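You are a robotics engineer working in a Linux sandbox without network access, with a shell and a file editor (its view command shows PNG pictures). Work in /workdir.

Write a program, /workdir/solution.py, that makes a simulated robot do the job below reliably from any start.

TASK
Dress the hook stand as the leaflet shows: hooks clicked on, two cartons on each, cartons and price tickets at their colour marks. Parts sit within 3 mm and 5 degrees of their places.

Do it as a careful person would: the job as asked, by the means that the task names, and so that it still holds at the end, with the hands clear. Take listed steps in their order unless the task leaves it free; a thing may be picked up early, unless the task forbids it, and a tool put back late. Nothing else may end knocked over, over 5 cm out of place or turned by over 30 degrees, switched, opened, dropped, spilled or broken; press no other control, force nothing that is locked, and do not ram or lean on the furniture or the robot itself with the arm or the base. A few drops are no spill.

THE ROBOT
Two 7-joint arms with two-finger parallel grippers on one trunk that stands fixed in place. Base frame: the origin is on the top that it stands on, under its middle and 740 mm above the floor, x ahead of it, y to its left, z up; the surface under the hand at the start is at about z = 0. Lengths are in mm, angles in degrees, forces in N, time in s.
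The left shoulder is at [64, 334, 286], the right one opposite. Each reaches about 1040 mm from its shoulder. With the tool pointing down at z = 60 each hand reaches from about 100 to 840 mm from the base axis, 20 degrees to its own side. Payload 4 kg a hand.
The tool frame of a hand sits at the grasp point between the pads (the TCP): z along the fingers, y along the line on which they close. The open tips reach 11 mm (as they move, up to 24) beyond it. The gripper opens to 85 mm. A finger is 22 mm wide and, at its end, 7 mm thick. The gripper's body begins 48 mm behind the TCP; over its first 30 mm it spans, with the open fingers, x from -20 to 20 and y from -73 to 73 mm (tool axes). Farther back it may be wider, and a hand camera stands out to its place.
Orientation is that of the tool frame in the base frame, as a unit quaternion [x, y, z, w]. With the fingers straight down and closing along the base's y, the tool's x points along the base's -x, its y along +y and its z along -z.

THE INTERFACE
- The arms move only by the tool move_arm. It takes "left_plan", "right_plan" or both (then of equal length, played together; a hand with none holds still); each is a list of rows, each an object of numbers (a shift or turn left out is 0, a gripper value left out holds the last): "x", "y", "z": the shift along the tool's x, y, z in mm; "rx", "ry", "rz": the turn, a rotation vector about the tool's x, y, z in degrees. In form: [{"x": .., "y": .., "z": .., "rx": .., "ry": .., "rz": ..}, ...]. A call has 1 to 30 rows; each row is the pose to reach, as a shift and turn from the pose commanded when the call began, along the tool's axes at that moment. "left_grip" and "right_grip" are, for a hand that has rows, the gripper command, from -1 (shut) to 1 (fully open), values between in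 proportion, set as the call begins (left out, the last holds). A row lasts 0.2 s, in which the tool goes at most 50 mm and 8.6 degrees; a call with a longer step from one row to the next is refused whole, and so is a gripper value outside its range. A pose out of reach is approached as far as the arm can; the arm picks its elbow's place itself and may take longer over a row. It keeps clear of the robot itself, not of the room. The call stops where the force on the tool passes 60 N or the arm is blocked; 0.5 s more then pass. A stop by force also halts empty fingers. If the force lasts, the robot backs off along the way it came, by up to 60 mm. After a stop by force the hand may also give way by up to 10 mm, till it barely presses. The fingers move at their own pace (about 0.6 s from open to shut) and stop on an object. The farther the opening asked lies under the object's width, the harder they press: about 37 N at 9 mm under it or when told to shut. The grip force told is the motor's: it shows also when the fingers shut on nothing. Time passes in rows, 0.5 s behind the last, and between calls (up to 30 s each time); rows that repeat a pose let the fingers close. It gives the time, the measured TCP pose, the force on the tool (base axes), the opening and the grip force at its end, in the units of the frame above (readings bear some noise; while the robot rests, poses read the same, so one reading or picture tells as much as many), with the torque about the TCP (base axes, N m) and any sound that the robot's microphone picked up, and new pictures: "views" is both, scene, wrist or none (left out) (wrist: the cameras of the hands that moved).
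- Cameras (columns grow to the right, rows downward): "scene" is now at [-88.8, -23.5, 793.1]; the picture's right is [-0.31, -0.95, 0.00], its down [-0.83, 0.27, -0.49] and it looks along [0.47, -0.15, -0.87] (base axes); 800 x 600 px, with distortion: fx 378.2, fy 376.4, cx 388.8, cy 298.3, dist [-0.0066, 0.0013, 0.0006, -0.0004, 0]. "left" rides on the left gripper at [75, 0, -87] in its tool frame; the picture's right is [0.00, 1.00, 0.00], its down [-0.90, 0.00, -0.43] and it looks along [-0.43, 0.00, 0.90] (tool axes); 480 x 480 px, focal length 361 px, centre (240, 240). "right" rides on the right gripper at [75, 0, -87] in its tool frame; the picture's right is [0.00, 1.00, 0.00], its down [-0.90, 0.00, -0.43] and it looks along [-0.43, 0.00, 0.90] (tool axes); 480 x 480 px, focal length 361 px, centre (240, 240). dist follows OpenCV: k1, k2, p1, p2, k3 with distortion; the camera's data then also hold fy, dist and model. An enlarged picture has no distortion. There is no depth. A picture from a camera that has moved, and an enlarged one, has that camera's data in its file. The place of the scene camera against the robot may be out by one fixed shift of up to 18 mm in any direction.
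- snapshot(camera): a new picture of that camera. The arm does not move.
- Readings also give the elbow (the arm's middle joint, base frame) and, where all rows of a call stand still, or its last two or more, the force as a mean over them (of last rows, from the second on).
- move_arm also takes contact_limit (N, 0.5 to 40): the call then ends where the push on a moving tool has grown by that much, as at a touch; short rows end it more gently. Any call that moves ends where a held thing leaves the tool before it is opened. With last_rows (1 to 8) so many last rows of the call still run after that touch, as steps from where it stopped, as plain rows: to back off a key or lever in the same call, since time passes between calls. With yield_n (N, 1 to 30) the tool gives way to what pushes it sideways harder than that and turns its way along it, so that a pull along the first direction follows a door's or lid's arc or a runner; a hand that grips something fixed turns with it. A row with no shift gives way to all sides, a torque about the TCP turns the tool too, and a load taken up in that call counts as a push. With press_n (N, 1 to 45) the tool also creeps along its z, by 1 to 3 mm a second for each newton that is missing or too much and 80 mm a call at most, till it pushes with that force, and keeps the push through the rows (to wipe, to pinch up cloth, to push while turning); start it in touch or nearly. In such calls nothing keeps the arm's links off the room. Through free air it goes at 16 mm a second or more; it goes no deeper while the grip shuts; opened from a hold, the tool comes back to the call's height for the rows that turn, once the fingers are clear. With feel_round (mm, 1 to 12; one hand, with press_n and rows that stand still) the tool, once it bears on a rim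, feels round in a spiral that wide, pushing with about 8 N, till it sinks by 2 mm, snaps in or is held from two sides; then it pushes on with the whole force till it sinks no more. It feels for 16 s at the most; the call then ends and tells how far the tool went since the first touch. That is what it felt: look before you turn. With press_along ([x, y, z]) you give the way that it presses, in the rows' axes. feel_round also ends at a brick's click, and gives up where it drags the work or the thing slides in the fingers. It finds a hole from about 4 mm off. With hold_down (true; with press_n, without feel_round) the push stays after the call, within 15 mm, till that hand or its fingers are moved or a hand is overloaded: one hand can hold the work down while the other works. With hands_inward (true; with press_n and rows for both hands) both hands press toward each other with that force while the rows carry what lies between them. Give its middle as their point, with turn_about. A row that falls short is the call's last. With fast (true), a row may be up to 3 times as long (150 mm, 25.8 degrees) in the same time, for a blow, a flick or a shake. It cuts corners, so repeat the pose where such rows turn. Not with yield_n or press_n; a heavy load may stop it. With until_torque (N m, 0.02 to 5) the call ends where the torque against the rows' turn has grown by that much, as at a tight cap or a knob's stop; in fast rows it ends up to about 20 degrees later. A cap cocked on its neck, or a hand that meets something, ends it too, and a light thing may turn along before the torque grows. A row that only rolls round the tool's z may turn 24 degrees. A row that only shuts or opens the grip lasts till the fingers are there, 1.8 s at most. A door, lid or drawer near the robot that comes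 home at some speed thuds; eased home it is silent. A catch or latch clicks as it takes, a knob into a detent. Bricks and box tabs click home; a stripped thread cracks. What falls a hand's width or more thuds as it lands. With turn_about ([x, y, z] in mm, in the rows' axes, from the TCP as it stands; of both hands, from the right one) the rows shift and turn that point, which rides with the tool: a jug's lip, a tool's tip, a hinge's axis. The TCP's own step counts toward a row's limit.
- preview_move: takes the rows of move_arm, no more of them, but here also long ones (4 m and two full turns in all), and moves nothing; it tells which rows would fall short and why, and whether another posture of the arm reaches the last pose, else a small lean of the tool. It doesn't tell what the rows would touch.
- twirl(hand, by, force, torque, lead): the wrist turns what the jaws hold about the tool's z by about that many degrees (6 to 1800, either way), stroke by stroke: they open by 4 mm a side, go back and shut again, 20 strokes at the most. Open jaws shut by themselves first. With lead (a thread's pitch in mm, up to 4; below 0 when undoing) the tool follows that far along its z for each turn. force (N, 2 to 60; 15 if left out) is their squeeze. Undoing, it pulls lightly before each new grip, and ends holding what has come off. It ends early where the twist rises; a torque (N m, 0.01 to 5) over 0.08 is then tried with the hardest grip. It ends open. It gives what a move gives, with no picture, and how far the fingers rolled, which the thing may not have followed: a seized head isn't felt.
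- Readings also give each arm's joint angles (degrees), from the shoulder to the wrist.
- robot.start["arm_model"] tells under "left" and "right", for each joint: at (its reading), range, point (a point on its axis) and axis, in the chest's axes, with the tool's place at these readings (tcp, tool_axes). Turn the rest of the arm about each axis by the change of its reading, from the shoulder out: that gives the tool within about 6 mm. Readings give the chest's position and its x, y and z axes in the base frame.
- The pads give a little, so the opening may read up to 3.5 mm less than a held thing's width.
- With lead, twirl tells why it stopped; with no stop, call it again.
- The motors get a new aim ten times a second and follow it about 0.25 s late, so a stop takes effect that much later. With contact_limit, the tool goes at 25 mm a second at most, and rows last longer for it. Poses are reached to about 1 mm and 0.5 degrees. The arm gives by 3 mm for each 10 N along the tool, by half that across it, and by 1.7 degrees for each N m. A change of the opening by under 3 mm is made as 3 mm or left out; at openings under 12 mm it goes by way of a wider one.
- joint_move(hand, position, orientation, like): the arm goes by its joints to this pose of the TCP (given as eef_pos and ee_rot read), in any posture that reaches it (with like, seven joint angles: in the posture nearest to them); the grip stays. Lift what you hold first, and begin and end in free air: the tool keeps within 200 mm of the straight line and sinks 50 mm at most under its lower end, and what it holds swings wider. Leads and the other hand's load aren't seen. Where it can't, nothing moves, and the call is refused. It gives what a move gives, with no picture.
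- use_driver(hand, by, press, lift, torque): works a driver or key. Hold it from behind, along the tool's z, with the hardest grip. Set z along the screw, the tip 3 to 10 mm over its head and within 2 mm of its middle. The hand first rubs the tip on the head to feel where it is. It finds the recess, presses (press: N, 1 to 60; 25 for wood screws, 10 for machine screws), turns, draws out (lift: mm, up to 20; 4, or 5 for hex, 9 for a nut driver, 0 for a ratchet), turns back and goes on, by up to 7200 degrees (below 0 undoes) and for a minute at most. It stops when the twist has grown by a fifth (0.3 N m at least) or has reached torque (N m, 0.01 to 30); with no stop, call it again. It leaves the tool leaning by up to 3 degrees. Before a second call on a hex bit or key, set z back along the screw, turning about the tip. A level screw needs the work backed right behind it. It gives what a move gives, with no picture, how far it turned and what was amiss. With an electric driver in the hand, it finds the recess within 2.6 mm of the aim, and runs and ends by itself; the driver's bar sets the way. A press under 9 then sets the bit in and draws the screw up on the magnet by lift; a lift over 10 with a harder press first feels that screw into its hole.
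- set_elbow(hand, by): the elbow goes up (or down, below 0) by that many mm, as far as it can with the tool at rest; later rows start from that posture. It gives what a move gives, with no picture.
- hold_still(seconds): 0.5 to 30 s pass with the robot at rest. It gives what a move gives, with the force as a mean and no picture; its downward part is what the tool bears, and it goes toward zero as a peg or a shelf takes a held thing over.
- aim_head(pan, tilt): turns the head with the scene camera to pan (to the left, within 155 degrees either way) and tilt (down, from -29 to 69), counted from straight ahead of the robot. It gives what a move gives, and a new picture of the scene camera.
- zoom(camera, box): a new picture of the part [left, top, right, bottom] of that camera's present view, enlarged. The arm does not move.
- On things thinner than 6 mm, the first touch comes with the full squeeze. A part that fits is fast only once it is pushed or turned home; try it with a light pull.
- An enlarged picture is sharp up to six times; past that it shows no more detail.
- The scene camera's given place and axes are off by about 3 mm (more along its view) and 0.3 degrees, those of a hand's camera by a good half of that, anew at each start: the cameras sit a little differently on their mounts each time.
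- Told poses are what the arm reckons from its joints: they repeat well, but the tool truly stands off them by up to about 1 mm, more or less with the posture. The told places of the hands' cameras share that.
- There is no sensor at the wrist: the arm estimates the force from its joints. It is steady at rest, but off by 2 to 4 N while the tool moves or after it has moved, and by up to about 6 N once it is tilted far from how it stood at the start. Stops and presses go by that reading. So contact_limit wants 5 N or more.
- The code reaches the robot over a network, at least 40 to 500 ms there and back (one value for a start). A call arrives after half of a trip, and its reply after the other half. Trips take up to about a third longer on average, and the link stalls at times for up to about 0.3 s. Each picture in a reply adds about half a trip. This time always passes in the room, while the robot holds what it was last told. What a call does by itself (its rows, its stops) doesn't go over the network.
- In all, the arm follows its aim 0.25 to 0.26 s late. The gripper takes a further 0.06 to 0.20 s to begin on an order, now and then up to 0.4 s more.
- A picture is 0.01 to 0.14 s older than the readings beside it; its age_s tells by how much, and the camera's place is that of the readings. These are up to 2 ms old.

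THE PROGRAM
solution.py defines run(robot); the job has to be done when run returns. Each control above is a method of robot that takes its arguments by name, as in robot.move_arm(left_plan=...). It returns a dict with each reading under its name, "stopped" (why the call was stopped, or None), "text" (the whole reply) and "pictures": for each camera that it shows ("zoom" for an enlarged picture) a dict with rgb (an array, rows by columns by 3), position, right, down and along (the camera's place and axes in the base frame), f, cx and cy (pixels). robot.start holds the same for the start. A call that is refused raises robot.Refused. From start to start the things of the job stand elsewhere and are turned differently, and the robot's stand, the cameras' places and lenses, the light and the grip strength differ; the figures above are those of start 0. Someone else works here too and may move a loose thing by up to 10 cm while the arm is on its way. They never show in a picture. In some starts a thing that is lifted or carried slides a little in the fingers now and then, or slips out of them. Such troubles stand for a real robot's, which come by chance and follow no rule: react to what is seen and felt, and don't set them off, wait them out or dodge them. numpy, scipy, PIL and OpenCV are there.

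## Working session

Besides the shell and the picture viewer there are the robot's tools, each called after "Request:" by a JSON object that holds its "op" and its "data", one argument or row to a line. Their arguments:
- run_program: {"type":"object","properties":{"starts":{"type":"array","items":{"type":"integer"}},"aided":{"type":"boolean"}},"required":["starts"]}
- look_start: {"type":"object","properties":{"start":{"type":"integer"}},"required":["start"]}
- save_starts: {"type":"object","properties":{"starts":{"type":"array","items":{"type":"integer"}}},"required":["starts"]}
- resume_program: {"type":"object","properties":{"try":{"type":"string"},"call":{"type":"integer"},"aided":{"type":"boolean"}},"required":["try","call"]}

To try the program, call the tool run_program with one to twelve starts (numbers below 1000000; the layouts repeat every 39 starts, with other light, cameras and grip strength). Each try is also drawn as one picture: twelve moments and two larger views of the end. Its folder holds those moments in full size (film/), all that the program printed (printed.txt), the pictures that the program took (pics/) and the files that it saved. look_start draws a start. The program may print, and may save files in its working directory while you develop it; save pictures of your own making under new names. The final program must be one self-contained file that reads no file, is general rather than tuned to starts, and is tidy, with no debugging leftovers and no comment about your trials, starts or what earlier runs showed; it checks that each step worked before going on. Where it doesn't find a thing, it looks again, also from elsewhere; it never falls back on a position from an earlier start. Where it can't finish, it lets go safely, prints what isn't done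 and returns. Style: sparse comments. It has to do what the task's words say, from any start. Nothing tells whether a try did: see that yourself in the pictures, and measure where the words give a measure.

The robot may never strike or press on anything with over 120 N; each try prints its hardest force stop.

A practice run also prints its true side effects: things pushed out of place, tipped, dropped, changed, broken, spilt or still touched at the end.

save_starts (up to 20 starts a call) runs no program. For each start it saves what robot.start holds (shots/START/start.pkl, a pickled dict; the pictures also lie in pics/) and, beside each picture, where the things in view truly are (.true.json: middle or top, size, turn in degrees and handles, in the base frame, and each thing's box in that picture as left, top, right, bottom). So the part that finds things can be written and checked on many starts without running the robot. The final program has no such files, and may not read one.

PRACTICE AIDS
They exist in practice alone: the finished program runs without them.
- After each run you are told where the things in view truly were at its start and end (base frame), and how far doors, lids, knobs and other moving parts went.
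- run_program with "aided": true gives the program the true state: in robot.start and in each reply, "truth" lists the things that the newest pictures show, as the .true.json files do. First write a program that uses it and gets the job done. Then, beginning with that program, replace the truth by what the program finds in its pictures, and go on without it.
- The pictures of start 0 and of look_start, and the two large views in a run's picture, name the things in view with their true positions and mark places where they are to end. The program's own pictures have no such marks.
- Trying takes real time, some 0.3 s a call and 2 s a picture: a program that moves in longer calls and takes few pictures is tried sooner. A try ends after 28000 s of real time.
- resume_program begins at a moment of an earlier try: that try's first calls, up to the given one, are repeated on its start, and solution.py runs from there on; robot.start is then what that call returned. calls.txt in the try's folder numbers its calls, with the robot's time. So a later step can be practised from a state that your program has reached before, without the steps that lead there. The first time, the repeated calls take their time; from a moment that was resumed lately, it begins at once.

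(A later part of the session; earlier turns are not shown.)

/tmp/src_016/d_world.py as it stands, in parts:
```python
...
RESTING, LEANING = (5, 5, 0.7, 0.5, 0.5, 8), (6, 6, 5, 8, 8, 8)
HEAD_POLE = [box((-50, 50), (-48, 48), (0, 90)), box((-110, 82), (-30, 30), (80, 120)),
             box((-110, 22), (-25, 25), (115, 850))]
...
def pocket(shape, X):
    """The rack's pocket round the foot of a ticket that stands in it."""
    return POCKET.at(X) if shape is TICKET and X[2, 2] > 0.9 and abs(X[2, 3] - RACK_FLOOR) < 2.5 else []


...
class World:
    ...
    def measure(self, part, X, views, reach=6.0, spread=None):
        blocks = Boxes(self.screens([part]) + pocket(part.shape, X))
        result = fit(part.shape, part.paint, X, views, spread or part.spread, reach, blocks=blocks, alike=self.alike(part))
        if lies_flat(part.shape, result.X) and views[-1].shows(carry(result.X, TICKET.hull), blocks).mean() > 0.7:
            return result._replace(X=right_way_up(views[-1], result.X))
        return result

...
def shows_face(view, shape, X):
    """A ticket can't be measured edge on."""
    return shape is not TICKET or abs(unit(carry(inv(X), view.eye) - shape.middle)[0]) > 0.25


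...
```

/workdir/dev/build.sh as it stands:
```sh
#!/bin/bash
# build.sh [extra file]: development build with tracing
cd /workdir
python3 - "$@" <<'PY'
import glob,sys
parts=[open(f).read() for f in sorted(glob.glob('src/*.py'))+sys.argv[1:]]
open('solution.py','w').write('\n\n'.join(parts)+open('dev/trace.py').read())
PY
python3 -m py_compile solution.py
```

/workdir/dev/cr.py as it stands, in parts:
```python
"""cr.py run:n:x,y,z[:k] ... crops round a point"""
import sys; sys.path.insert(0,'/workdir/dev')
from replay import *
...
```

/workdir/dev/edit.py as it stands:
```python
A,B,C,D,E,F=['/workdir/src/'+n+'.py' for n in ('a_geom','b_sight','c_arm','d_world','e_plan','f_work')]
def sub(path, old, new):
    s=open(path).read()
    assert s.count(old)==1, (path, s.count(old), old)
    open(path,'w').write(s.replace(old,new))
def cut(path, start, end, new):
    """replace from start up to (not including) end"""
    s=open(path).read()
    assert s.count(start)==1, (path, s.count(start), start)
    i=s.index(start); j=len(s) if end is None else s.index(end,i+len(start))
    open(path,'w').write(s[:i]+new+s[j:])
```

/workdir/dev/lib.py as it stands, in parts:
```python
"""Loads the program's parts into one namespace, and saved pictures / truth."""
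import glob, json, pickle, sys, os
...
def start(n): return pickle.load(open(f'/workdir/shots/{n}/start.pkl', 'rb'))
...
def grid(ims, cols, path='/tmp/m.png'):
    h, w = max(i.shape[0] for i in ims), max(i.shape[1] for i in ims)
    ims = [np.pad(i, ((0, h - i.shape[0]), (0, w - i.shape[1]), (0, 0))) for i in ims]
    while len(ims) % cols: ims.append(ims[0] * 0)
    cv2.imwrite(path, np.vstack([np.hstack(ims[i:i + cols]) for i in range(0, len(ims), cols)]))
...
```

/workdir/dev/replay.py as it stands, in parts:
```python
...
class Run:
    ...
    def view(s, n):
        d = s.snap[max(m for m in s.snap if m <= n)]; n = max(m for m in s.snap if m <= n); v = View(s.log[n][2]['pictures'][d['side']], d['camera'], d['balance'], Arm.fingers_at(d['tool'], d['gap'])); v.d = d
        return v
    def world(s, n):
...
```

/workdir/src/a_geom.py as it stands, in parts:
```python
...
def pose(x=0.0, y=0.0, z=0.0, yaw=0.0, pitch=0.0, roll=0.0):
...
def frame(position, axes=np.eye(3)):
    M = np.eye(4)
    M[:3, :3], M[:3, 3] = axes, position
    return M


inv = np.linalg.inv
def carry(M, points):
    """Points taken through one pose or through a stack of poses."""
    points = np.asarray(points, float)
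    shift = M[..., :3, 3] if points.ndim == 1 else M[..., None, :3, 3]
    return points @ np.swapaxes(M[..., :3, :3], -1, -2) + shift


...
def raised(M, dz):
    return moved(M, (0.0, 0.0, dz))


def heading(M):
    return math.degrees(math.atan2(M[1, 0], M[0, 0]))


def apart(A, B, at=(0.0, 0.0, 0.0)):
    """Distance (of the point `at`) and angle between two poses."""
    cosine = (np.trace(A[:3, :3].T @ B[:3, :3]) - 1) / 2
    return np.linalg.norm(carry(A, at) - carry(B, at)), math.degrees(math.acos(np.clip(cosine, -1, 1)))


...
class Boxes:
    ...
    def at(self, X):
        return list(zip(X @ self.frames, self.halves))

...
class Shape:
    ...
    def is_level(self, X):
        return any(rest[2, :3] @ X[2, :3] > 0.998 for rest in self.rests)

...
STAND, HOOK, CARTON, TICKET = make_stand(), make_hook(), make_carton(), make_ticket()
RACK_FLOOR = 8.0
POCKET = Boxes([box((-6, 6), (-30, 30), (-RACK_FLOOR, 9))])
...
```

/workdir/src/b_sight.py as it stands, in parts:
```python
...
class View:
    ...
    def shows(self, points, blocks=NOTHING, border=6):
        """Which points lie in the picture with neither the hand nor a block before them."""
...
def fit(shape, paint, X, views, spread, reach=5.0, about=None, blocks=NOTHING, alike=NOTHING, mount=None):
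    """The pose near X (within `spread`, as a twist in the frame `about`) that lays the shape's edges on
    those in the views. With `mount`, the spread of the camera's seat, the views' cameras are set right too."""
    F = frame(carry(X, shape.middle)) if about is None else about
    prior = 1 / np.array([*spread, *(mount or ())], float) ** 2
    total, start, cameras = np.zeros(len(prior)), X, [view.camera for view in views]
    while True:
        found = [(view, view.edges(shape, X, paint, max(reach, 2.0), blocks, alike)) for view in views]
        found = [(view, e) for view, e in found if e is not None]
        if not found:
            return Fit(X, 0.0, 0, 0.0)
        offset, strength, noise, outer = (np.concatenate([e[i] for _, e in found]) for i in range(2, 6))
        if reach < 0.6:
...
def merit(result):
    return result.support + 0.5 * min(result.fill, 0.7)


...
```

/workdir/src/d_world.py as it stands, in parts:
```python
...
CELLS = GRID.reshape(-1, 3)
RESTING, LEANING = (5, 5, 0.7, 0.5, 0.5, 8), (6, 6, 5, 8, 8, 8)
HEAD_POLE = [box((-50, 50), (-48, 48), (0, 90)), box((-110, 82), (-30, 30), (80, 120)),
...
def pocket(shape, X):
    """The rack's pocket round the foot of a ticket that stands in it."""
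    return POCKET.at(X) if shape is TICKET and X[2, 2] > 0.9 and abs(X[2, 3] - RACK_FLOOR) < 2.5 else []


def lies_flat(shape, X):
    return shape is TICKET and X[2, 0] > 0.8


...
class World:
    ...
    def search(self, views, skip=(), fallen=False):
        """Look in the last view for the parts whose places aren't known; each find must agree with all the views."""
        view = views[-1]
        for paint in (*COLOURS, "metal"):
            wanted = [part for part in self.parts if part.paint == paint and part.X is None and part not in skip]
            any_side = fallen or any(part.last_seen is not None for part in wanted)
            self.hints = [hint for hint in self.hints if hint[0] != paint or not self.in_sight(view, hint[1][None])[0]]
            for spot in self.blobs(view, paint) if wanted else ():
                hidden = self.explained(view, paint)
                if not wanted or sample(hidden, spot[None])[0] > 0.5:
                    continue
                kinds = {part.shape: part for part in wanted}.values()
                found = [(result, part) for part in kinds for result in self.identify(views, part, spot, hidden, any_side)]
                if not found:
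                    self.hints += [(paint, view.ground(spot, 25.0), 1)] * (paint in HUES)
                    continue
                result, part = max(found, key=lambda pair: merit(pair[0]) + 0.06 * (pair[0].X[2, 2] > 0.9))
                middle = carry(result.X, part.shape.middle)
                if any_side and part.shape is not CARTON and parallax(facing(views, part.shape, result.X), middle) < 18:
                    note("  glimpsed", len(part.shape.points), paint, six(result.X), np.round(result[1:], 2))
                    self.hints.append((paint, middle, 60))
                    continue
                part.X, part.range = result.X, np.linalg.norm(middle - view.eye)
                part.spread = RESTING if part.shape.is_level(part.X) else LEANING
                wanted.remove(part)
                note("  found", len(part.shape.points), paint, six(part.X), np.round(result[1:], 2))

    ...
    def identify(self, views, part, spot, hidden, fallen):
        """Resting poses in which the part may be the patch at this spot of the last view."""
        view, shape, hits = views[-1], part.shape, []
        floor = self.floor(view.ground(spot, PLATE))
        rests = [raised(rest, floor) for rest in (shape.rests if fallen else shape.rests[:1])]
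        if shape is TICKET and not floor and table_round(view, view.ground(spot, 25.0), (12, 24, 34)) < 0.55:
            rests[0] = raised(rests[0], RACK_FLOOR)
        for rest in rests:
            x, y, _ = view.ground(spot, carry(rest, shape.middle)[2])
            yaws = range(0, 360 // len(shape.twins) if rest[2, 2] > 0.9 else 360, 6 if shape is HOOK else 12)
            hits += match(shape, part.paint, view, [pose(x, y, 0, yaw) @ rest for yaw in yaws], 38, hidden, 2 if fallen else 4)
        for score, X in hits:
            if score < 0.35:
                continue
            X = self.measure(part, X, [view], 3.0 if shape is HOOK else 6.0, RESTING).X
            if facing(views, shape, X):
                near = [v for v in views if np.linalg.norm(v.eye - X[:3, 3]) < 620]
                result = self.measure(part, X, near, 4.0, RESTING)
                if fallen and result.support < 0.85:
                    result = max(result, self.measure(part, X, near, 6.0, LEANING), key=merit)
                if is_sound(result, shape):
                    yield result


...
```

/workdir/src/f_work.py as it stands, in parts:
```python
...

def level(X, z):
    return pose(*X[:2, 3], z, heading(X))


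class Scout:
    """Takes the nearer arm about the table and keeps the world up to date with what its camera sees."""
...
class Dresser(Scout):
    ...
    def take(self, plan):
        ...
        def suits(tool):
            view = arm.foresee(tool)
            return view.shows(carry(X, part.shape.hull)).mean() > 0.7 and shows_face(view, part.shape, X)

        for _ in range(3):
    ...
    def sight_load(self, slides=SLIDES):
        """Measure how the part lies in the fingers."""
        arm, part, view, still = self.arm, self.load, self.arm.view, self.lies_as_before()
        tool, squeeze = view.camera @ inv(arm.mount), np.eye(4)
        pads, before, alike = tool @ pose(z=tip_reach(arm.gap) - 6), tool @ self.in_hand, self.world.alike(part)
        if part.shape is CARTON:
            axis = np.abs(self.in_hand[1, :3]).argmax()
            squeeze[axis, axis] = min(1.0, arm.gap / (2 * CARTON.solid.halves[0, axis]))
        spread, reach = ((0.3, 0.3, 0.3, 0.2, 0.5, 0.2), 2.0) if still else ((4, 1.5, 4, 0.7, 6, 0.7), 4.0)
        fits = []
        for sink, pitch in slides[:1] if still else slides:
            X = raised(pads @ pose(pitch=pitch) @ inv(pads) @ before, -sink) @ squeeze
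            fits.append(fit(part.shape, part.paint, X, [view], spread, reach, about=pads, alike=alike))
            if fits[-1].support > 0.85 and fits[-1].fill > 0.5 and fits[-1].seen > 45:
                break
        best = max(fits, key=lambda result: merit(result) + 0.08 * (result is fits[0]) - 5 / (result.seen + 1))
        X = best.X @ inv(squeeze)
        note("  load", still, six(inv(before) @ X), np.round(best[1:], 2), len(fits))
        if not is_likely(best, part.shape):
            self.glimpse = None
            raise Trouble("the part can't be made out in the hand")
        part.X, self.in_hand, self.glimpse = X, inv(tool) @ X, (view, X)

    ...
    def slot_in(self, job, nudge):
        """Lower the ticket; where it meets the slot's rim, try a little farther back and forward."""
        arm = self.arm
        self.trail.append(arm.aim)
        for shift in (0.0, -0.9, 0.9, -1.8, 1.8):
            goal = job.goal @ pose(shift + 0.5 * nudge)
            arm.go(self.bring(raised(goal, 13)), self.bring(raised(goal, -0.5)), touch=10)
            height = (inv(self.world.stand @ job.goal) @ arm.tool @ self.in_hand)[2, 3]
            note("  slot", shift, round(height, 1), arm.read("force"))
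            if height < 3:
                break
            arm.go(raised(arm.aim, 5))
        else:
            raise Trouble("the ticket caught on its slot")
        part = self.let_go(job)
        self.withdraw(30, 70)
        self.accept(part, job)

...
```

View /tmp/m.png

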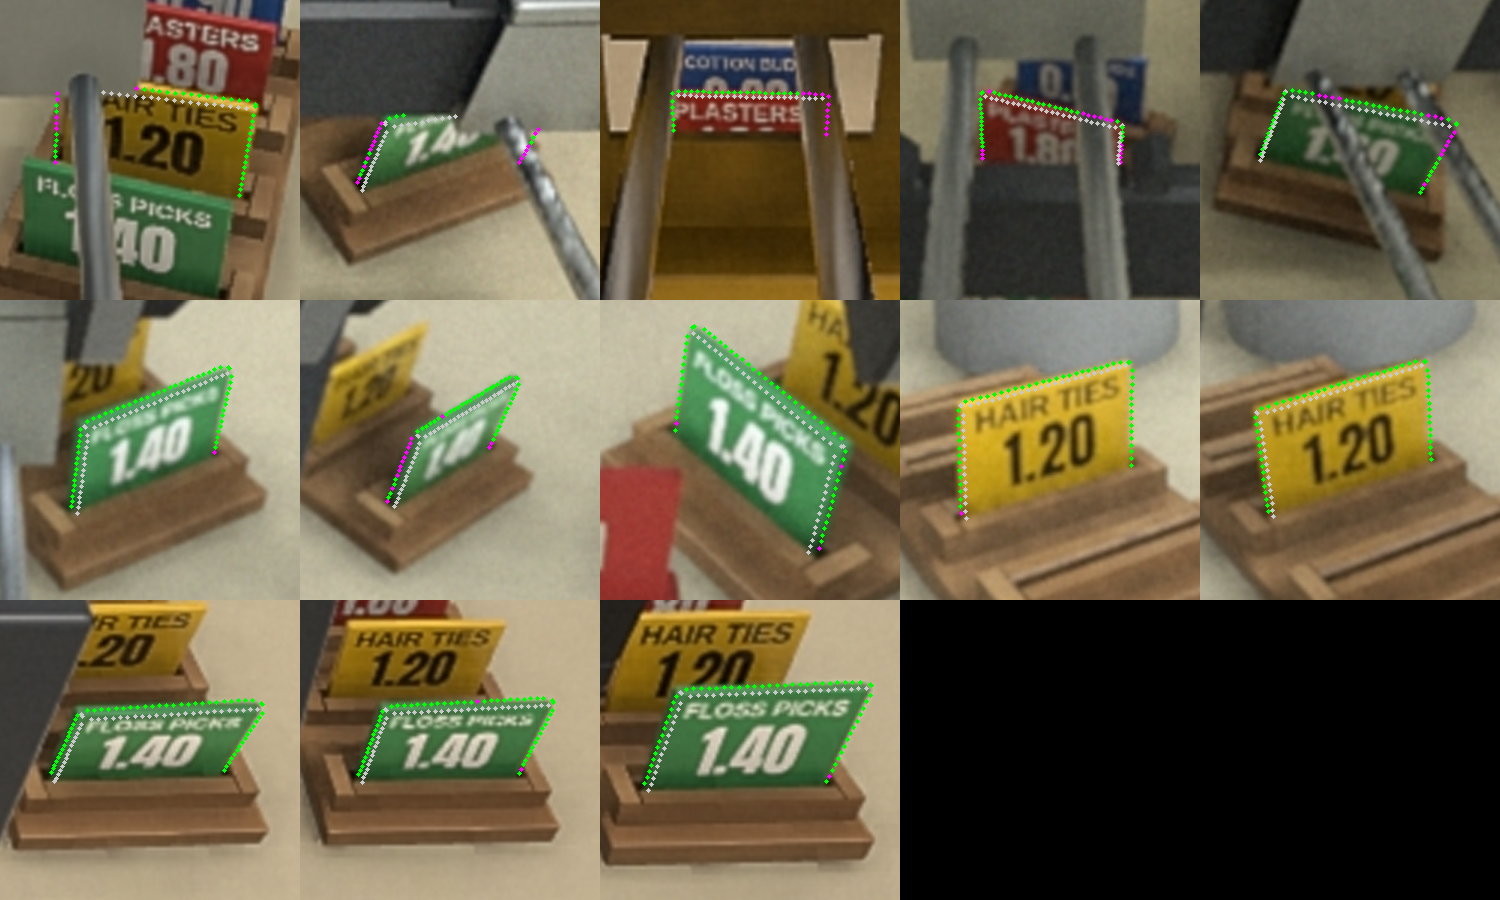

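```bash
cd /workdir && python3 - <<'E'
import sys; sys.path.insert(0,'/workdir/dev')
from edit import *
sub(B,"    F = frame(carry(X, shape.middle)) if about is None else about\n","    F = pose(*carry(X, shape.middle), heading(X)) if about is None else about\n")
sub(D,"RESTING, LEANING = (5, 5, 0.7, 0.5, 0.5, 8), (6, 6, 5, 8, 8, 8)","RESTING, TIPPED, LEANING = (5, 5, 0.7, 0.5, 0.5, 8), (5, 5, 0.7, 0.5, 12, 8), (6, 6, 5, 8, 8, 8)")
sub(D,'''    return POCKET.at(X) if shape is TICKET and X[2, 2] > 0.9 and abs(X[2, 3] - RACK_FLOOR) < 2.5 else []
''','''    racked = shape is TICKET and X[2, 2] > 0.9 and abs(X[2, 3] - RACK_FLOOR) < 2.5
    return POCKET.at(level(X @ pose(z=4.5), X[2, 3])) if racked else []
''')
sub(F,'''def level(X, z):
    return pose(*X[:2, 3], z, heading(X))


''','')
sub(A,'''def apart(A, B''','''def level(X, z):
    return pose(*X[:2, 3], z, heading(X))


def apart(A, B''')
sub(D,'''                part.spread = RESTING if part.shape.is_level(part.X) else LEANING
''','''                part.spread = RESTING if part.shape.is_level(part.X) else askew(part.shape, part.X)
''')
sub(D,'''                if fallen and result.support < 0.85:
                    result = max(result, self.measure(part, X, near, 6.0, LEANING), key=merit)
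''','''                if (fallen or pocket(shape, X)) and result.support < 0.85:
                    other = self.measure(part, X, near, 6.0, askew(shape, X))
                    result = other if merit(other) > merit(result) + 0.08 else result
''')
sub(D,'''def lies_flat(shape, X):''','''def askew(shape, X):
    """How freely a part may lie that doesn't stand square; a racked ticket can only tip in its pocket."""
    return TIPPED if pocket(shape, X) else LEANING


def lies_flat(shape, X):''')
sub(F,'''            return view.shows(carry(X, part.shape.hull)).mean() > 0.7 and shows_face(view, part.shape, X)
''','''            screens = Boxes([*HEAD_POLE, *world.own_base, *STAND.solid.at(world.stand)])
            return view.shows(carry(X, part.shape.hull), screens).mean() > 0.7 and shows_face(view, part.shape, X)
''')
cut(F,'''        if part.shape is CARTON:
            axis =''','''        fits = []
        for sink''','''        closing = np.abs(self.in_hand[1, :3]).argmax()
        spread, reach = np.array([4, 4, 4, 0.7, 0.7, 3 if part.shape is TICKET and closing else 0.7]), 4.0
        spread[[closing, closing + 3]] = 1.5, 6
        if still:
            spread, reach = np.minimum(spread, 0.3), 2.0
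        if part.shape is CARTON:
            squeeze[closing, closing] = min(1.0, arm.gap / (2 * CARTON.solid.halves[0, closing]))
''')
sub(F,"spread, reach, about=pads, alike=alike))","spread, reach, frame(pads[:3, 3], X[:3, :3]), alike=alike))")
sub(F,"            X = raised(pads @ pose(pitch=pitch) @ inv(pads) @ before, -sink) @ squeeze\n            fits.append(fit(part.shape, part.paint, X, [view]",
"            X = raised(pads @ pose(pitch=pitch) @ inv(pads) @ before, -sink)\n            fits.append(fit(part.shape, part.paint, X @ squeeze, [view]")
sub(F,'''        for shift in (0.0, -0.9, 0.9, -1.8, 1.8):
            goal = job.goal @ pose(shift + 0.5 * nudge)
''','''        for shift in (-0.4, -1.2, 0.4, -2.0, 1.2):
            goal = job.goal @ pose(shift, yaw=2 * nudge)
''')
E
grep -h "slot " runs/01[56]*/trace.txt | awk '{for(i=1;i<=NF;i++) if($i=="slot"){print $(i+1), ($(i+2)<3?"in":"out")}}' | sort | uniq -c; python3 - <<'E'
import sys; sys.path.insert(0,'/workdir/dev')
from lib import *
ims=[]
for n in range(0,26):
    p=start(n)['pictures']['scene']; im=p['rgb'][:,:,::-1].copy()
    im=cv2.resize(im,None,fx=.46,fy=.46,interpolation=cv2.INTER_AREA); cv2.putText(im,str(n),(5,20),0,.7,(255,255,255),2); ims.append(im)
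grid(ims[:25],5,'/tmp/m.png')
E
```

```text
      8 -0.9 in
      3 -0.9 out
      3 -1.8 out
     15 0.0 in
     11 0.0 out
      3 0.9 out
      3 1.8 out
```

View /tmp/m.png

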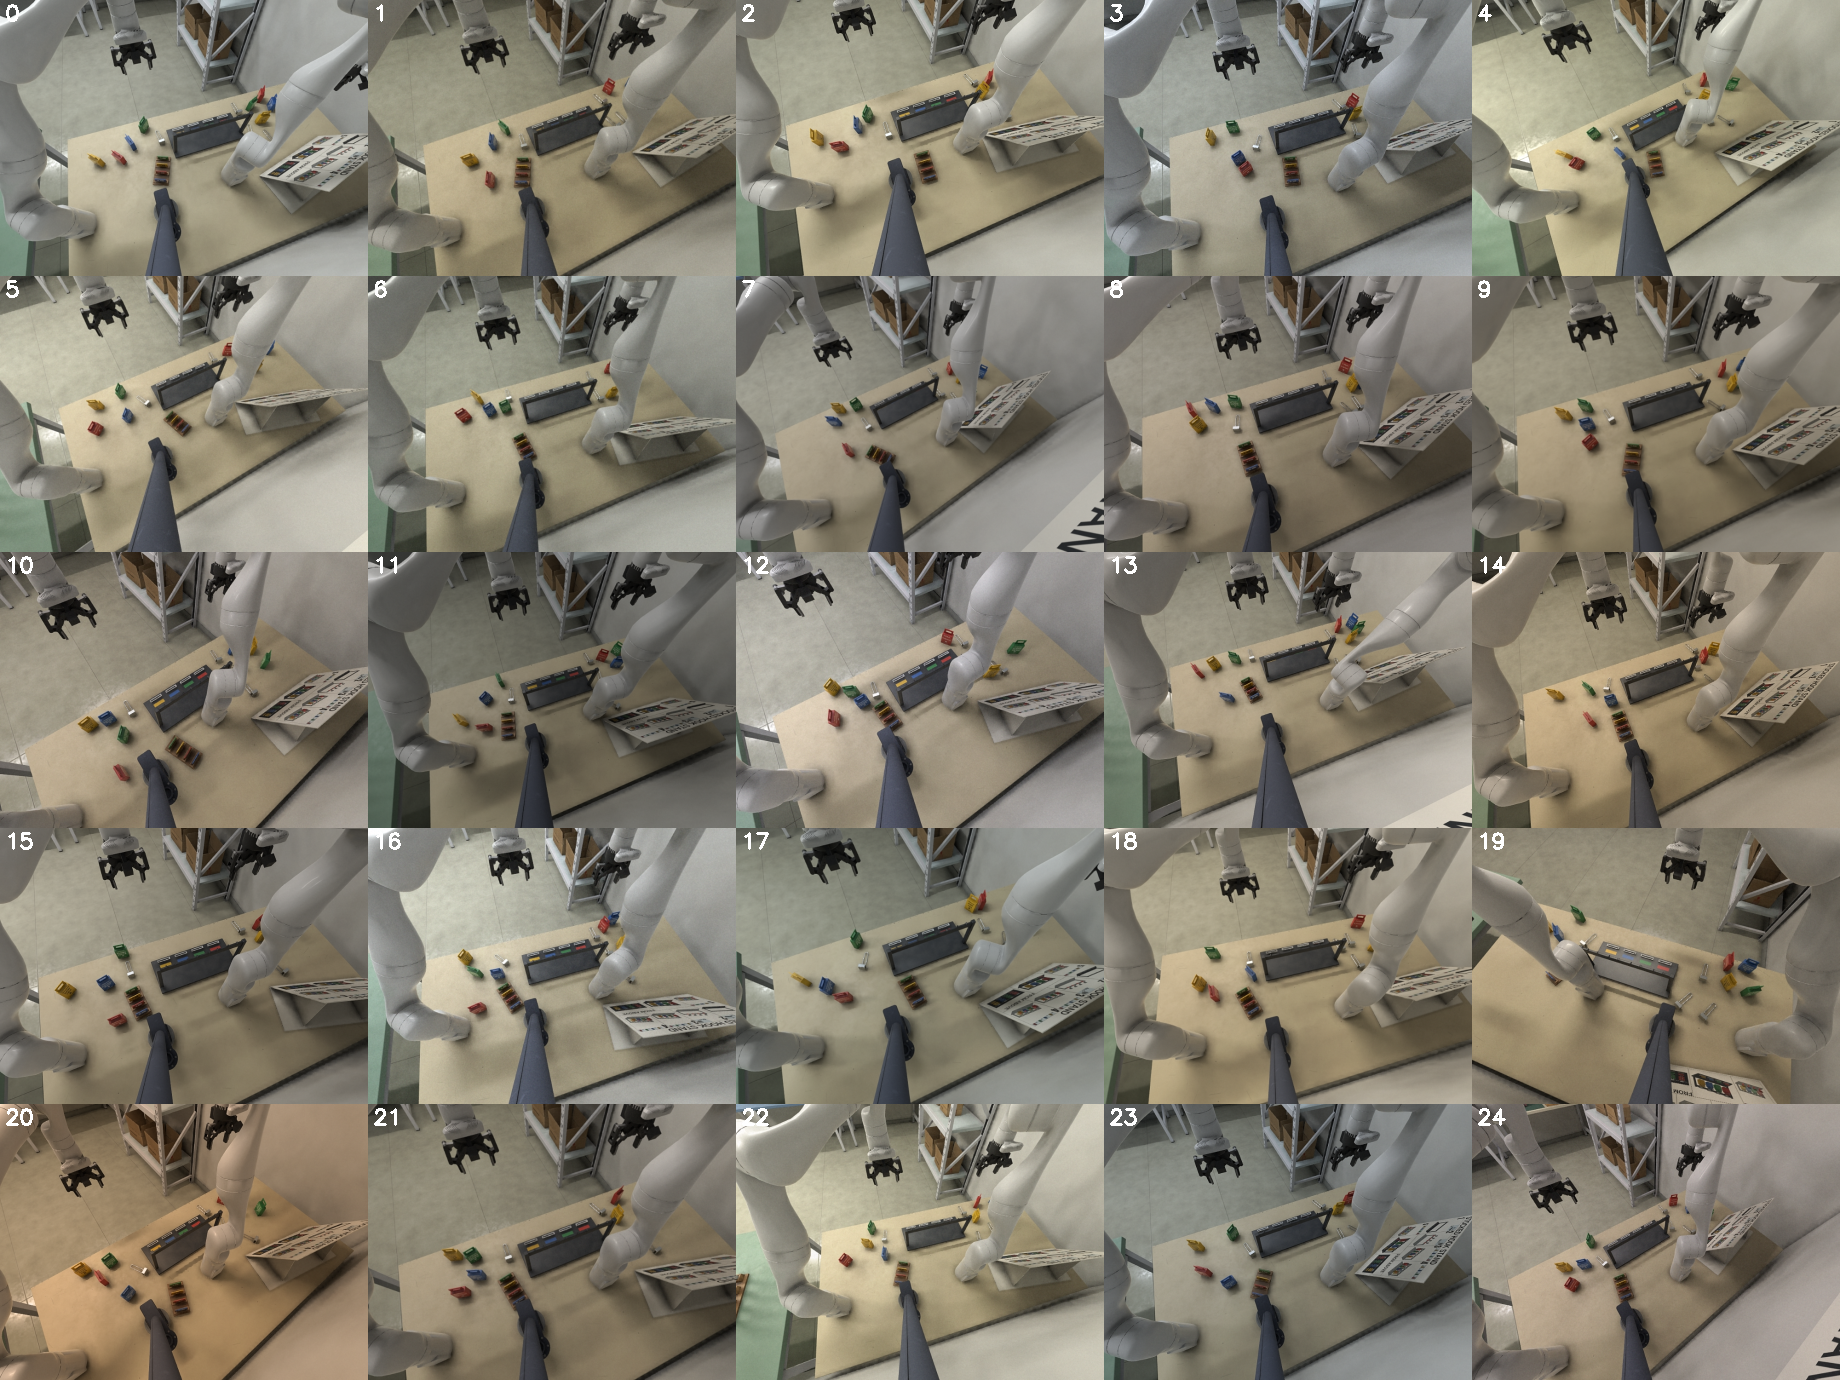

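```bash
cd /workdir && dev/build.sh && cp -r src /tmp/src_017
```

```text
(no output)
```

Request:
{"op": "run_program", "data": {
  "starts": [6,9,10,11,12,13,14,15]
}}

```text
start 6: the program ran to its end; ended at 620 s after 253 calls; force stops 0; side effects: none; picture: runs/017_start6/film.png
truly, at the start (base frame, mm): plaster carton middle [449.0, -650.0, 49.0], turned 71.0 degrees; plaster carton middle [412.0, 239.0, 49.0], turned 111.0 degrees; plaster ticket middle [139.0, -13.0, 27.0], turned 100.0 degrees; floss carton middle [392.0, 23.0, 49.0], turned 101.0 degrees; floss carton middle [336.0, -720.0, 49.0], turned -75.0 degrees; floss ticket middle [210.0, -1.0, 27.0], turned 100.0 degrees; bud carton middle [446.0, -820.0, 49.0], turned -168.0 degrees; bud carton middle [400.0, 105.0, 49.0], turned 110.0 degrees; bud ticket middle [103.0, -19.0, 27.0], turned 100.0 degrees; hair tie carton middle [502.0, 157.0, 49.0], turned 33.0 degrees; hair tie carton middle [284.0, -567.0, 49.0], turned -92.0 degrees; hair tie ticket middle [174.0, -7.0, 27.0], turned 100.0 degrees; loop hook middle [455.0, -516.0, 11.0], turned 79.0 degrees; loop hook middle [316.0, -498.0, 11.0], turned 91.0 degrees; loop hook middle [488.0, -7.0, 11.0], turned 90.0 degrees; hook stand middle [355.0, -250.0, 90.0], turned 90.0 degrees
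truly, at the end (base frame, mm): plaster carton middle [333.0, -379.0, 117.0], turned 90.0 degrees; plaster carton middle [360.0, -380.0, 119.0], turned -90.0 degrees; plaster ticket middle [423.0, -379.0, 31.0], turned 91.0 degrees; floss carton middle [360.0, -293.0, 119.0], turned 90.0 degrees; floss carton middle [332.0, -294.0, 116.0], turned -90.0 degrees; floss ticket middle [423.0, -293.0, 31.0], turned 90.0 degrees; bud carton middle [360.0, -207.0, 119.0], turned 90.0 degrees; bud carton middle [332.0, -208.0, 116.0], turned 90.0 degrees; bud ticket middle [423.0, -207.0, 31.0], turned 90.0 degrees; hair tie carton middle [362.0, -122.0, 119.0], turned -90.0 degrees; hair tie carton middle [332.0, -122.0, 116.0], turned -90.0 degrees; hair tie ticket middle [423.0, -121.0, 31.0], turned 90.0 degrees; loop hook middle [344.0, -379.0, 165.0], turned 90.0 degrees; loop hook middle [344.0, -121.0, 165.0], turned 89.0 degrees; loop hook middle [344.0, -293.0, 165.0], turned 90.0 degrees; loop hook middle [344.0, -207.0, 165.0], turned 90.0 degrees
left: []
calls 253 clock 619.8 cpu 39

start 9: the program ran to its end; ended at 752 s after 301 calls; force stops 0; side effects: none; picture: runs/017_start9/film.png
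truly, at the start (base frame, mm): plaster carton middle [435.0, -631.0, 49.0], turned 145.0 degrees; plaster carton middle [272.0, 130.0, 49.0], turned -62.0 degrees; plaster ticket middle [131.0, -10.0, 27.0], turned 64.0 degrees; floss carton middle [464.0, 113.0, 49.0], turned 54.0 degrees; floss carton middle [308.0, -694.0, 49.0], turned 57.0 degrees; floss ticket middle [196.0, -41.0, 27.0], turned 64.0 degrees; bud carton middle [417.0, -758.0, 49.0], turned 55.0 degrees; bud carton middle [363.0, 123.0, 49.0], turned -94.0 degrees; bud ticket middle [98.0, 6.0, 27.0], turned 64.0 degrees; hair tie carton middle [455.0, 217.0, 49.0], turned 57.0 degrees; hair tie carton middle [332.0, -625.0, 49.0], turned 157.0 degrees; hair tie ticket middle [163.0, -25.0, 27.0], turned 64.0 degrees; loop hook middle [488.0, -498.0, 11.0], turned 99.0 degrees; loop hook middle [263.0, -495.0, 11.0], turned 118.0 degrees; loop hook middle [395.0, 25.0, 11.0], turned 104.0 degrees; hook stand middle [355.0, -250.0, 90.0], turned 90.0 degrees
truly, at the end (base frame, mm): plaster carton middle [332.0, -379.0, 116.0], turned 91.0 degrees; plaster carton middle [360.0, -379.0, 119.0], turned -91.0 degrees; plaster ticket middle [423.0, -379.0, 31.0], turned 89.0 degrees; floss carton middle [331.0, -293.0, 116.0], turned -90.0 degrees; floss carton middle [360.0, -293.0, 119.0], turned 90.0 degrees; floss ticket middle [423.0, -292.0, 31.0], turned -90.0 degrees; bud carton middle [332.0, -207.0, 116.0], turned 90.0 degrees; bud carton middle [360.0, -207.0, 119.0], turned -90.0 degrees; bud ticket middle [423.0, -208.0, 31.0], turned 90.0 degrees; hair tie carton middle [360.0, -120.0, 119.0], turned -90.0 degrees; hair tie carton middle [332.0, -121.0, 116.0], turned 90.0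 degrees; hair tie ticket middle [423.0, -121.0, 31.0], turned 90.0 degrees; loop hook middle [344.0, -207.0, 165.0], turned 90.0 degrees; loop hook middle [344.0, -121.0, 165.0], turned 90.0 degrees; loop hook middle [344.0, -379.0, 165.0], turned 90.0 degrees; loop hook middle [344.0, -292.0, 165.0], turned 91.0 degrees
left: []
calls 301 clock 751.2 cpu 33

start 10: the program ran to its end; ended at 825 s after 276 calls; force stops 0; side effects: none; picture: runs/017_start10/film.png
truly, at the start (base frame, mm): plaster carton middle [312.0, -734.0, 49.0], turned -3.0 degrees; plaster carton middle [78.0, 104.0, 49.0], turned 3.0 degrees; plaster ticket middle [-10.0, -140.0, 27.0], turned 110.0 degrees; floss carton middle [201.0, 31.0, 49.0], turned 138.0 degrees; floss carton middle [115.0, -735.0, 49.0], turned -57.0 degrees; floss ticket middle [57.0, -115.0, 27.0], turned 110.0 degrees; bud carton middle [270.0, -667.0, 49.0], turned 80.0 degrees; bud carton middle [302.0, 52.0, 49.0], turned -91.0 degrees; bud ticket middle [-44.0, -152.0, 27.0], turned 110.0 degrees; hair tie carton middle [326.0, 129.0, 49.0], turned 99.0 degrees; hair tie carton middle [220.0, -747.0, 49.0], turned -32.0 degrees; hair tie ticket middle [23.0, -127.0, 27.0], turned 110.0 degrees; loop hook middle [306.0, -570.0, 11.0], turned 76.0 degrees; loop hook middle [63.0, -567.0, 11.0], turned 85.0 degrees; loop hook middle [312.0, -46.0, 11.0], turned 88.0 degrees
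truly, at the end (base frame, mm): plaster carton middle [181.0, -429.0, 116.0], turned -90.0 degrees; plaster carton middle [210.0, -430.0, 119.0], turned -90.0 degrees; plaster ticket middle [273.0, -429.0, 31.0], turned 90.0 degrees; floss carton middle [209.0, -343.0, 119.0], turned 90.0 degrees; floss carton middle [181.0, -344.0, 116.0], turned -91.0 degrees; floss ticket middle [273.0, -343.0, 31.0], turned -89.0 degrees; bud carton middle [183.0, -257.0, 117.0], turned -90.0 degrees; bud carton middle [210.0, -257.0, 119.0], turned 90.0 degrees; bud ticket middle [273.0, -257.0, 31.0], turned 89.0 degrees; hair tie carton middle [210.0, -171.0, 119.0], turned 90.0 degrees; hair tie carton middle [182.0, -171.0, 116.0], turned -90.0 degrees; hair tie ticket middle [273.0, -171.0, 31.0], turned -89.0 degrees; loop hook middle [194.0, -171.0, 165.0], turned 90.0 degrees; loop hook middle [194.0, -429.0, 165.0], turned 90.0 degrees; loop hook middle [194.0, -343.0, 165.0], turned 90.0 degrees; loop hook middle [194.0, -257.0, 165.0], turned 90.0 degrees
left: []
calls 276 clock 824.1 cpu 38

start 11: the program ran to its end; ended at 771 s after 297 calls; force stops 0; side effects: none; picture: runs/017_start11/film.png
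truly, at the start (base frame, mm): plaster carton middle [346.0, -531.0, 49.0], turned 48.0 degrees; plaster carton middle [149.0, 214.0, 49.0], turned 77.0 degrees; plaster ticket middle [112.0, 112.0, 27.0], turned 79.0 degrees; floss carton middle [384.0, 90.0, 49.0], turned 7.0 degrees; floss carton middle [360.0, -643.0, 49.0], turned -155.0 degrees; floss ticket middle [183.0, 98.0, 27.0], turned 79.0 degrees; bud carton middle [271.0, -591.0, 49.0], turned -112.0 degrees; bud carton middle [298.0, 182.0, 49.0], turned 127.0 degrees; bud ticket middle [77.0, 119.0, 27.0], turned 79.0 degrees; hair tie carton middle [224.0, 320.0, 49.0], turned 25.0 degrees; hair tie ticket middle [148.0, 105.0, 27.0], turned 79.0 degrees; loop hook middle [381.0, -458.0, 11.0], turned 91.0 degrees; loop hook middle [234.0, -470.0, 11.0], turned 78.0 degrees; loop hook middle [68.0, -447.0, 11.0], turned 122.0 degrees; loop hook middle [291.0, 53.0, 11.0], turned 79.0 degrees; hook stand middle [255.0, -200.0, 90.0], turned 90.0 degrees
truly, at the end (base frame, mm): plaster carton middle [232.0, -329.0, 116.0], turned 90.0 degrees; plaster carton middle [260.0, -330.0, 119.0], turned 90.0 degrees; plaster ticket middle [112.0, 112.0, 27.0], turned 79.0 degrees; floss carton middle [232.0, -243.0, 116.0], turned -90.0 degrees; floss carton middle [259.0, -243.0, 119.0], turned -90.0 degrees; floss ticket middle [323.0, -243.0, 31.0], turned 90.0 degrees; bud carton middle [232.0, -157.0, 116.0], turned -90.0 degrees; bud carton middle [260.0, -157.0, 119.0], turned 90.0 degrees; bud ticket middle [323.0, -157.0, 31.0], turned 89.0 degrees; hair tie carton middle [261.0, -72.0, 119.0], turned 90.0 degrees; hair tie carton middle [233.0, -72.0, 117.0], turned 90.0 degrees; loop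 hook middle [244.0, -157.0, 165.0], turned 90.0 degrees; loop hook middle [244.0, -329.0, 165.0], turned 90.0 degrees; loop hook middle [244.0, -71.0, 165.0], turned 90.0 degrees; loop hook middle [244.0, -243.0, 165.0], turned 90.0 degrees; hook stand leaflet middle [-102.0, -564.0, 133.0], turned 88.0 degrees
the red ticket can't be fitted
left: ['red ticket']
calls 297 clock 770.9 cpu 44

start 12: the program ran to its end; ended at 593 s after 232 calls; force stops 0; side effects: none; picture: runs/017_start12/film.png
truly, at the start (base frame, mm): plaster carton middle [339.0, -496.0, 49.0], turned 33.0 degrees; plaster carton middle [237.0, 156.0, 49.0], turned -25.0 degrees; plaster ticket middle [124.0, -42.0, 27.0], turned 96.0 degrees; floss carton middle [314.0, 45.0, 49.0], turned -113.0 degrees; floss carton middle [110.0, -755.0, 49.0], turned 58.0 degrees; floss ticket middle [196.0, -34.0, 27.0], turned 96.0 degrees; bud carton middle [254.0, -677.0, 49.0], turned -70.0 degrees; bud carton middle [245.0, 23.0, 49.0], turned 93.0 degrees; bud ticket middle [89.0, -46.0, 27.0], turned 96.0 degrees; hair tie carton middle [376.0, 111.0, 49.0], turned 121.0 degrees; hair tie carton middle [69.0, -557.0, 49.0], turned -113.0 degrees; hair tie ticket middle [160.0, -38.0, 27.0], turned 96.0 degrees; loop hook middle [308.0, -568.0, 11.0], turned 86.0 degrees; loop hook middle [81.0, -626.0, 11.0], turned 94.0 degrees; loop hook middle [286.0, -48.0, 11.0], turned 81.0 degrees; hook stand middle [205.0, -300.0, 90.0], turned 90.0 degrees
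truly, at the end (base frame, mm): plaster carton middle [210.0, -429.0, 119.0], turned 90.0 degrees; plaster carton middle [182.0, -430.0, 117.0], turned -90.0 degrees; plaster ticket middle [273.0, -429.0, 31.0], turned 91.0 degrees; floss carton middle [182.0, -343.0, 116.0], turned 90.0 degrees; floss carton middle [210.0, -343.0, 119.0], turned -90.0 degrees; floss ticket middle [273.0, -343.0, 31.0], turned 90.0 degrees; bud carton middle [210.0, -257.0, 119.0], turned -90.0 degrees; bud carton middle [183.0, -257.0, 117.0], turned 90.0 degrees; bud ticket middle [273.0, -257.0, 31.0], turned 90.0 degrees; hair tie carton middle [182.0, -170.0, 116.0], turned 90.0 degrees; hair tie carton middle [210.0, -171.0, 119.0], turned -90.0 degrees; hair tie ticket middle [273.0, -170.0, 31.0], turned 90.0 degrees; loop hook middle [194.0, -429.0, 165.0], turned 91.0 degrees; loop hook middle [194.0, -171.0, 165.0], turned 90.0 degrees; loop hook middle [194.0, -257.0, 165.0], turned 90.0 degrees; loop hook middle [194.0, -343.0, 165.0], turned 90.0 degrees
left: []
calls 232 clock 592.5 cpu 30

start 13: the program ran to its end; ended at 338 s after 122 calls; force stops 0; side effects: none; picture: runs/017_start13/film.png
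truly, at the start (base frame, mm): plaster carton middle [487.0, -595.0, 49.0], turned -26.0 degrees; plaster carton middle [446.0, 281.0, 49.0], turned -161.0 degrees; plaster ticket middle [240.0, 35.0, 27.0], turned 101.0 degrees; floss carton middle [460.0, 72.0, 49.0], turned 55.0 degrees; floss carton middle [420.0, -697.0, 49.0], turned 86.0 degrees; floss ticket middle [311.0, 50.0, 27.0], turned 101.0 degrees; bud carton middle [480.0, -688.0, 49.0], turned 16.0 degrees; bud carton middle [241.0, 160.0, 49.0], turned 58.0 degrees; bud ticket middle [205.0, 28.0, 27.0], turned 101.0 degrees; hair tie carton middle [461.0, 189.0, 49.0], turned 113.0 degrees; hair tie carton middle [375.0, -626.0, 49.0], turned 103.0 degrees; hair tie ticket middle [275.0, 42.0, 27.0], turned 101.0 degrees; loop hook middle [463.0, -529.0, 11.0], turned 95.0 degrees; loop hook middle [246.0, -480.0, 11.0], turned 82.0 degrees; loop hook middle [254.0, -577.0, 11.0], turned 123.0 degrees; loop hook middle [480.0, -20.0, 11.0], turned 90.0 degrees
truly, at the end (base frame, mm): plaster carton middle [446.0, 281.0, 49.0], turned -161.0 degrees; plaster ticket middle [226.0, 32.0, 18.0], turned 101.0 degrees; floss carton middle [460.0, 72.0, 49.0], turned 55.0 degrees; bud carton middle [241.0, 160.0, 49.0], turned 58.0 degrees; bud ticket middle [82.0, 140.0, 2.0], turned 90.0 degrees; hair tie carton middle [461.0, 189.0, 49.0], turned 113.0 degrees; hair tie ticket middle [279.0, 43.0, 27.0], turned 101.0 degrees; loop hook middle [186.0, -57.0, 6.0], turned -168.0 degrees; loop hook middle [344.0, -379.0, 165.0], turned 90.0 degrees; loop hook middle [344.0, -293.0, 165.0], turned 90.0 degrees; loop hook middle [344.0, -207.0, 165.0], turned 90.0 degrees; ticket holder middle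 [258.0, 39.0, 8.0], turned 101.0 degrees; hook stand middle [355.0, -250.0, 90.0], turned 90.0 degrees
the hook at the yellow mark can't be fitted
left: ['hook at the yellow mark', 'back red carton', 'back green carton', 'back blue carton', 'back yellow carton', 'front red carton', 'front green carton', 'front blue carton', 'front yellow carton', 'red ticket', 'green ticket', 'blue ticket', 'yellow ticket']
calls 122 clock 338.1 cpu 44

start 14: the program ran to its end; ended at 556 s after 226 calls; force stops 0; side effects: none; picture: runs/017_start14/film.png
truly, at the start (base frame, mm): plaster carton middle [378.0, -560.0, 49.0], turned 166.0 degrees; plaster carton middle [259.0, 142.0, 49.0], turned 17.0 degrees; plaster ticket middle [164.0, 13.0, 27.0], turned 90.0 degrees; floss carton middle [425.0, 110.0, 49.0], turned 30.0 degrees; floss ticket middle [236.0, 14.0, 27.0], turned 90.0 degrees; bud carton middle [314.0, 21.0, 49.0], turned 86.0 degrees; bud ticket middle [128.0, 13.0, 27.0], turned 90.0 degrees; hair tie carton middle [457.0, 272.0, 49.0], turned -122.0 degrees; hair tie carton middle [401.0, -638.0, 49.0], turned -130.0 degrees; hair tie ticket middle [200.0, 14.0, 27.0], turned 90.0 degrees; loop hook middle [487.0, -542.0, 11.0], turned 106.0 degrees; loop hook middle [369.0, -505.0, 11.0], turned 79.0 degrees; loop hook middle [239.0, -529.0, 11.0], turned 108.0 degrees; loop hook middle [432.0, 9.0, 11.0], turned 64.0 degrees; hook stand middle [355.0, -250.0, 90.0], turned 90.0 degrees
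truly, at the end (base frame, mm): plaster carton middle [360.0, -379.0, 119.0], turned 90.0 degrees; plaster carton middle [332.0, -379.0, 116.0], turned -90.0 degrees; plaster ticket middle [423.0, -379.0, 31.0], turned 89.0 degrees; floss carton middle [361.0, -293.0, 119.0], turned -90.0 degrees; floss carton middle [333.0, -293.0, 117.0], turned -90.0 degrees; floss ticket middle [423.0, -293.0, 31.0], turned 89.0 degrees; bud carton middle [333.0, -206.0, 117.0], turned -90.0 degrees; bud carton middle [361.0, -206.0, 119.0], turned 89.0 degrees; bud ticket middle [423.0, -207.0, 31.0], turned 90.0 degrees; hair tie carton middle [361.0, -121.0, 119.0], turned 90.0 degrees; hair tie carton middle [332.0, -121.0, 116.0], turned -90.0 degrees; hair tie ticket middle [423.0, -122.0, 31.0], turned 89.0 degrees; loop hook middle [344.0, -378.0, 165.0], turned 91.0 degrees; loop hook middle [344.0, -121.0, 165.0], turned 89.0 degrees; loop hook middle [344.0, -293.0, 165.0], turned 90.0 degrees; loop hook middle [344.0, -207.0, 165.0], turned 90.0 degrees
left: []
calls 226 clock 555.6 cpu 26

start 15: the program ran to its end; ended at 644 s after 222 calls; force stops 0; side effects: none; picture: runs/017_start15/film.png
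truly, at the start (base frame, mm): plaster carton middle [348.0, -651.0, 49.0], turned -69.0 degrees; plaster carton middle [120.0, 139.0, 49.0], turned 94.0 degrees; plaster ticket middle [154.0, 48.0, 27.0], turned 98.0 degrees; floss carton middle [425.0, 52.0, 49.0], turned -96.0 degrees; floss ticket middle [226.0, 58.0, 27.0], turned 98.0 degrees; bud carton middle [293.0, 151.0, 49.0], turned -75.0 degrees; bud ticket middle [119.0, 43.0, 27.0], turned 98.0 degrees; hair tie carton middle [321.0, 316.0, 49.0], turned -47.0 degrees; hair tie carton middle [269.0, -621.0, 49.0], turned -94.0 degrees; hair tie ticket middle [190.0, 53.0, 27.0], turned 98.0 degrees; loop hook middle [381.0, -551.0, 11.0], turned 95.0 degrees; loop hook middle [103.0, -612.0, 11.0], turned 104.0 degrees; loop hook middle [344.0, 44.0, 11.0], turned 92.0 degrees; hook stand middle [255.0, -250.0, 90.0], turned 90.0 degrees
truly, at the end (base frame, mm): plaster carton middle [232.0, -378.0, 116.0], turned 91.0 degrees; plaster carton middle [260.0, -379.0, 119.0], turned 90.0 degrees; plaster ticket middle [323.0, -379.0, 31.0], turned 90.0 degrees; floss carton middle [262.0, -293.0, 119.0], turned 90.0 degrees; floss carton middle [232.0, -293.0, 116.0], turned 90.0 degrees; floss ticket middle [323.0, -293.0, 31.0], turned 91.0 degrees; bud carton middle [233.0, -207.0, 117.0], turned 90.0 degrees; bud carton middle [260.0, -207.0, 119.0], turned -90.0 degrees; bud ticket middle [323.0, -206.0, 31.0], turned 91.0 degrees; hair tie carton middle [260.0, -120.0, 119.0], turned 90.0 degrees; hair tie carton middle [232.0, -120.0, 116.0], turned -90.0 degrees; hair tie ticket middle [323.0, -120.0, 31.0], turned 91.0 degrees; loop hook middle [244.0, -379.0, 165.0], turned 90.0 degrees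; loop hook middle [244.0, -293.0, 165.0], turned 89.0 degrees; loop hook middle [244.0, -207.0, 165.0], turned 90.0 degrees; loop hook middle [244.0, -122.0, 165.0], turned 89.0 degrees
left: []
calls 222 clock 643.3 cpu 25
```

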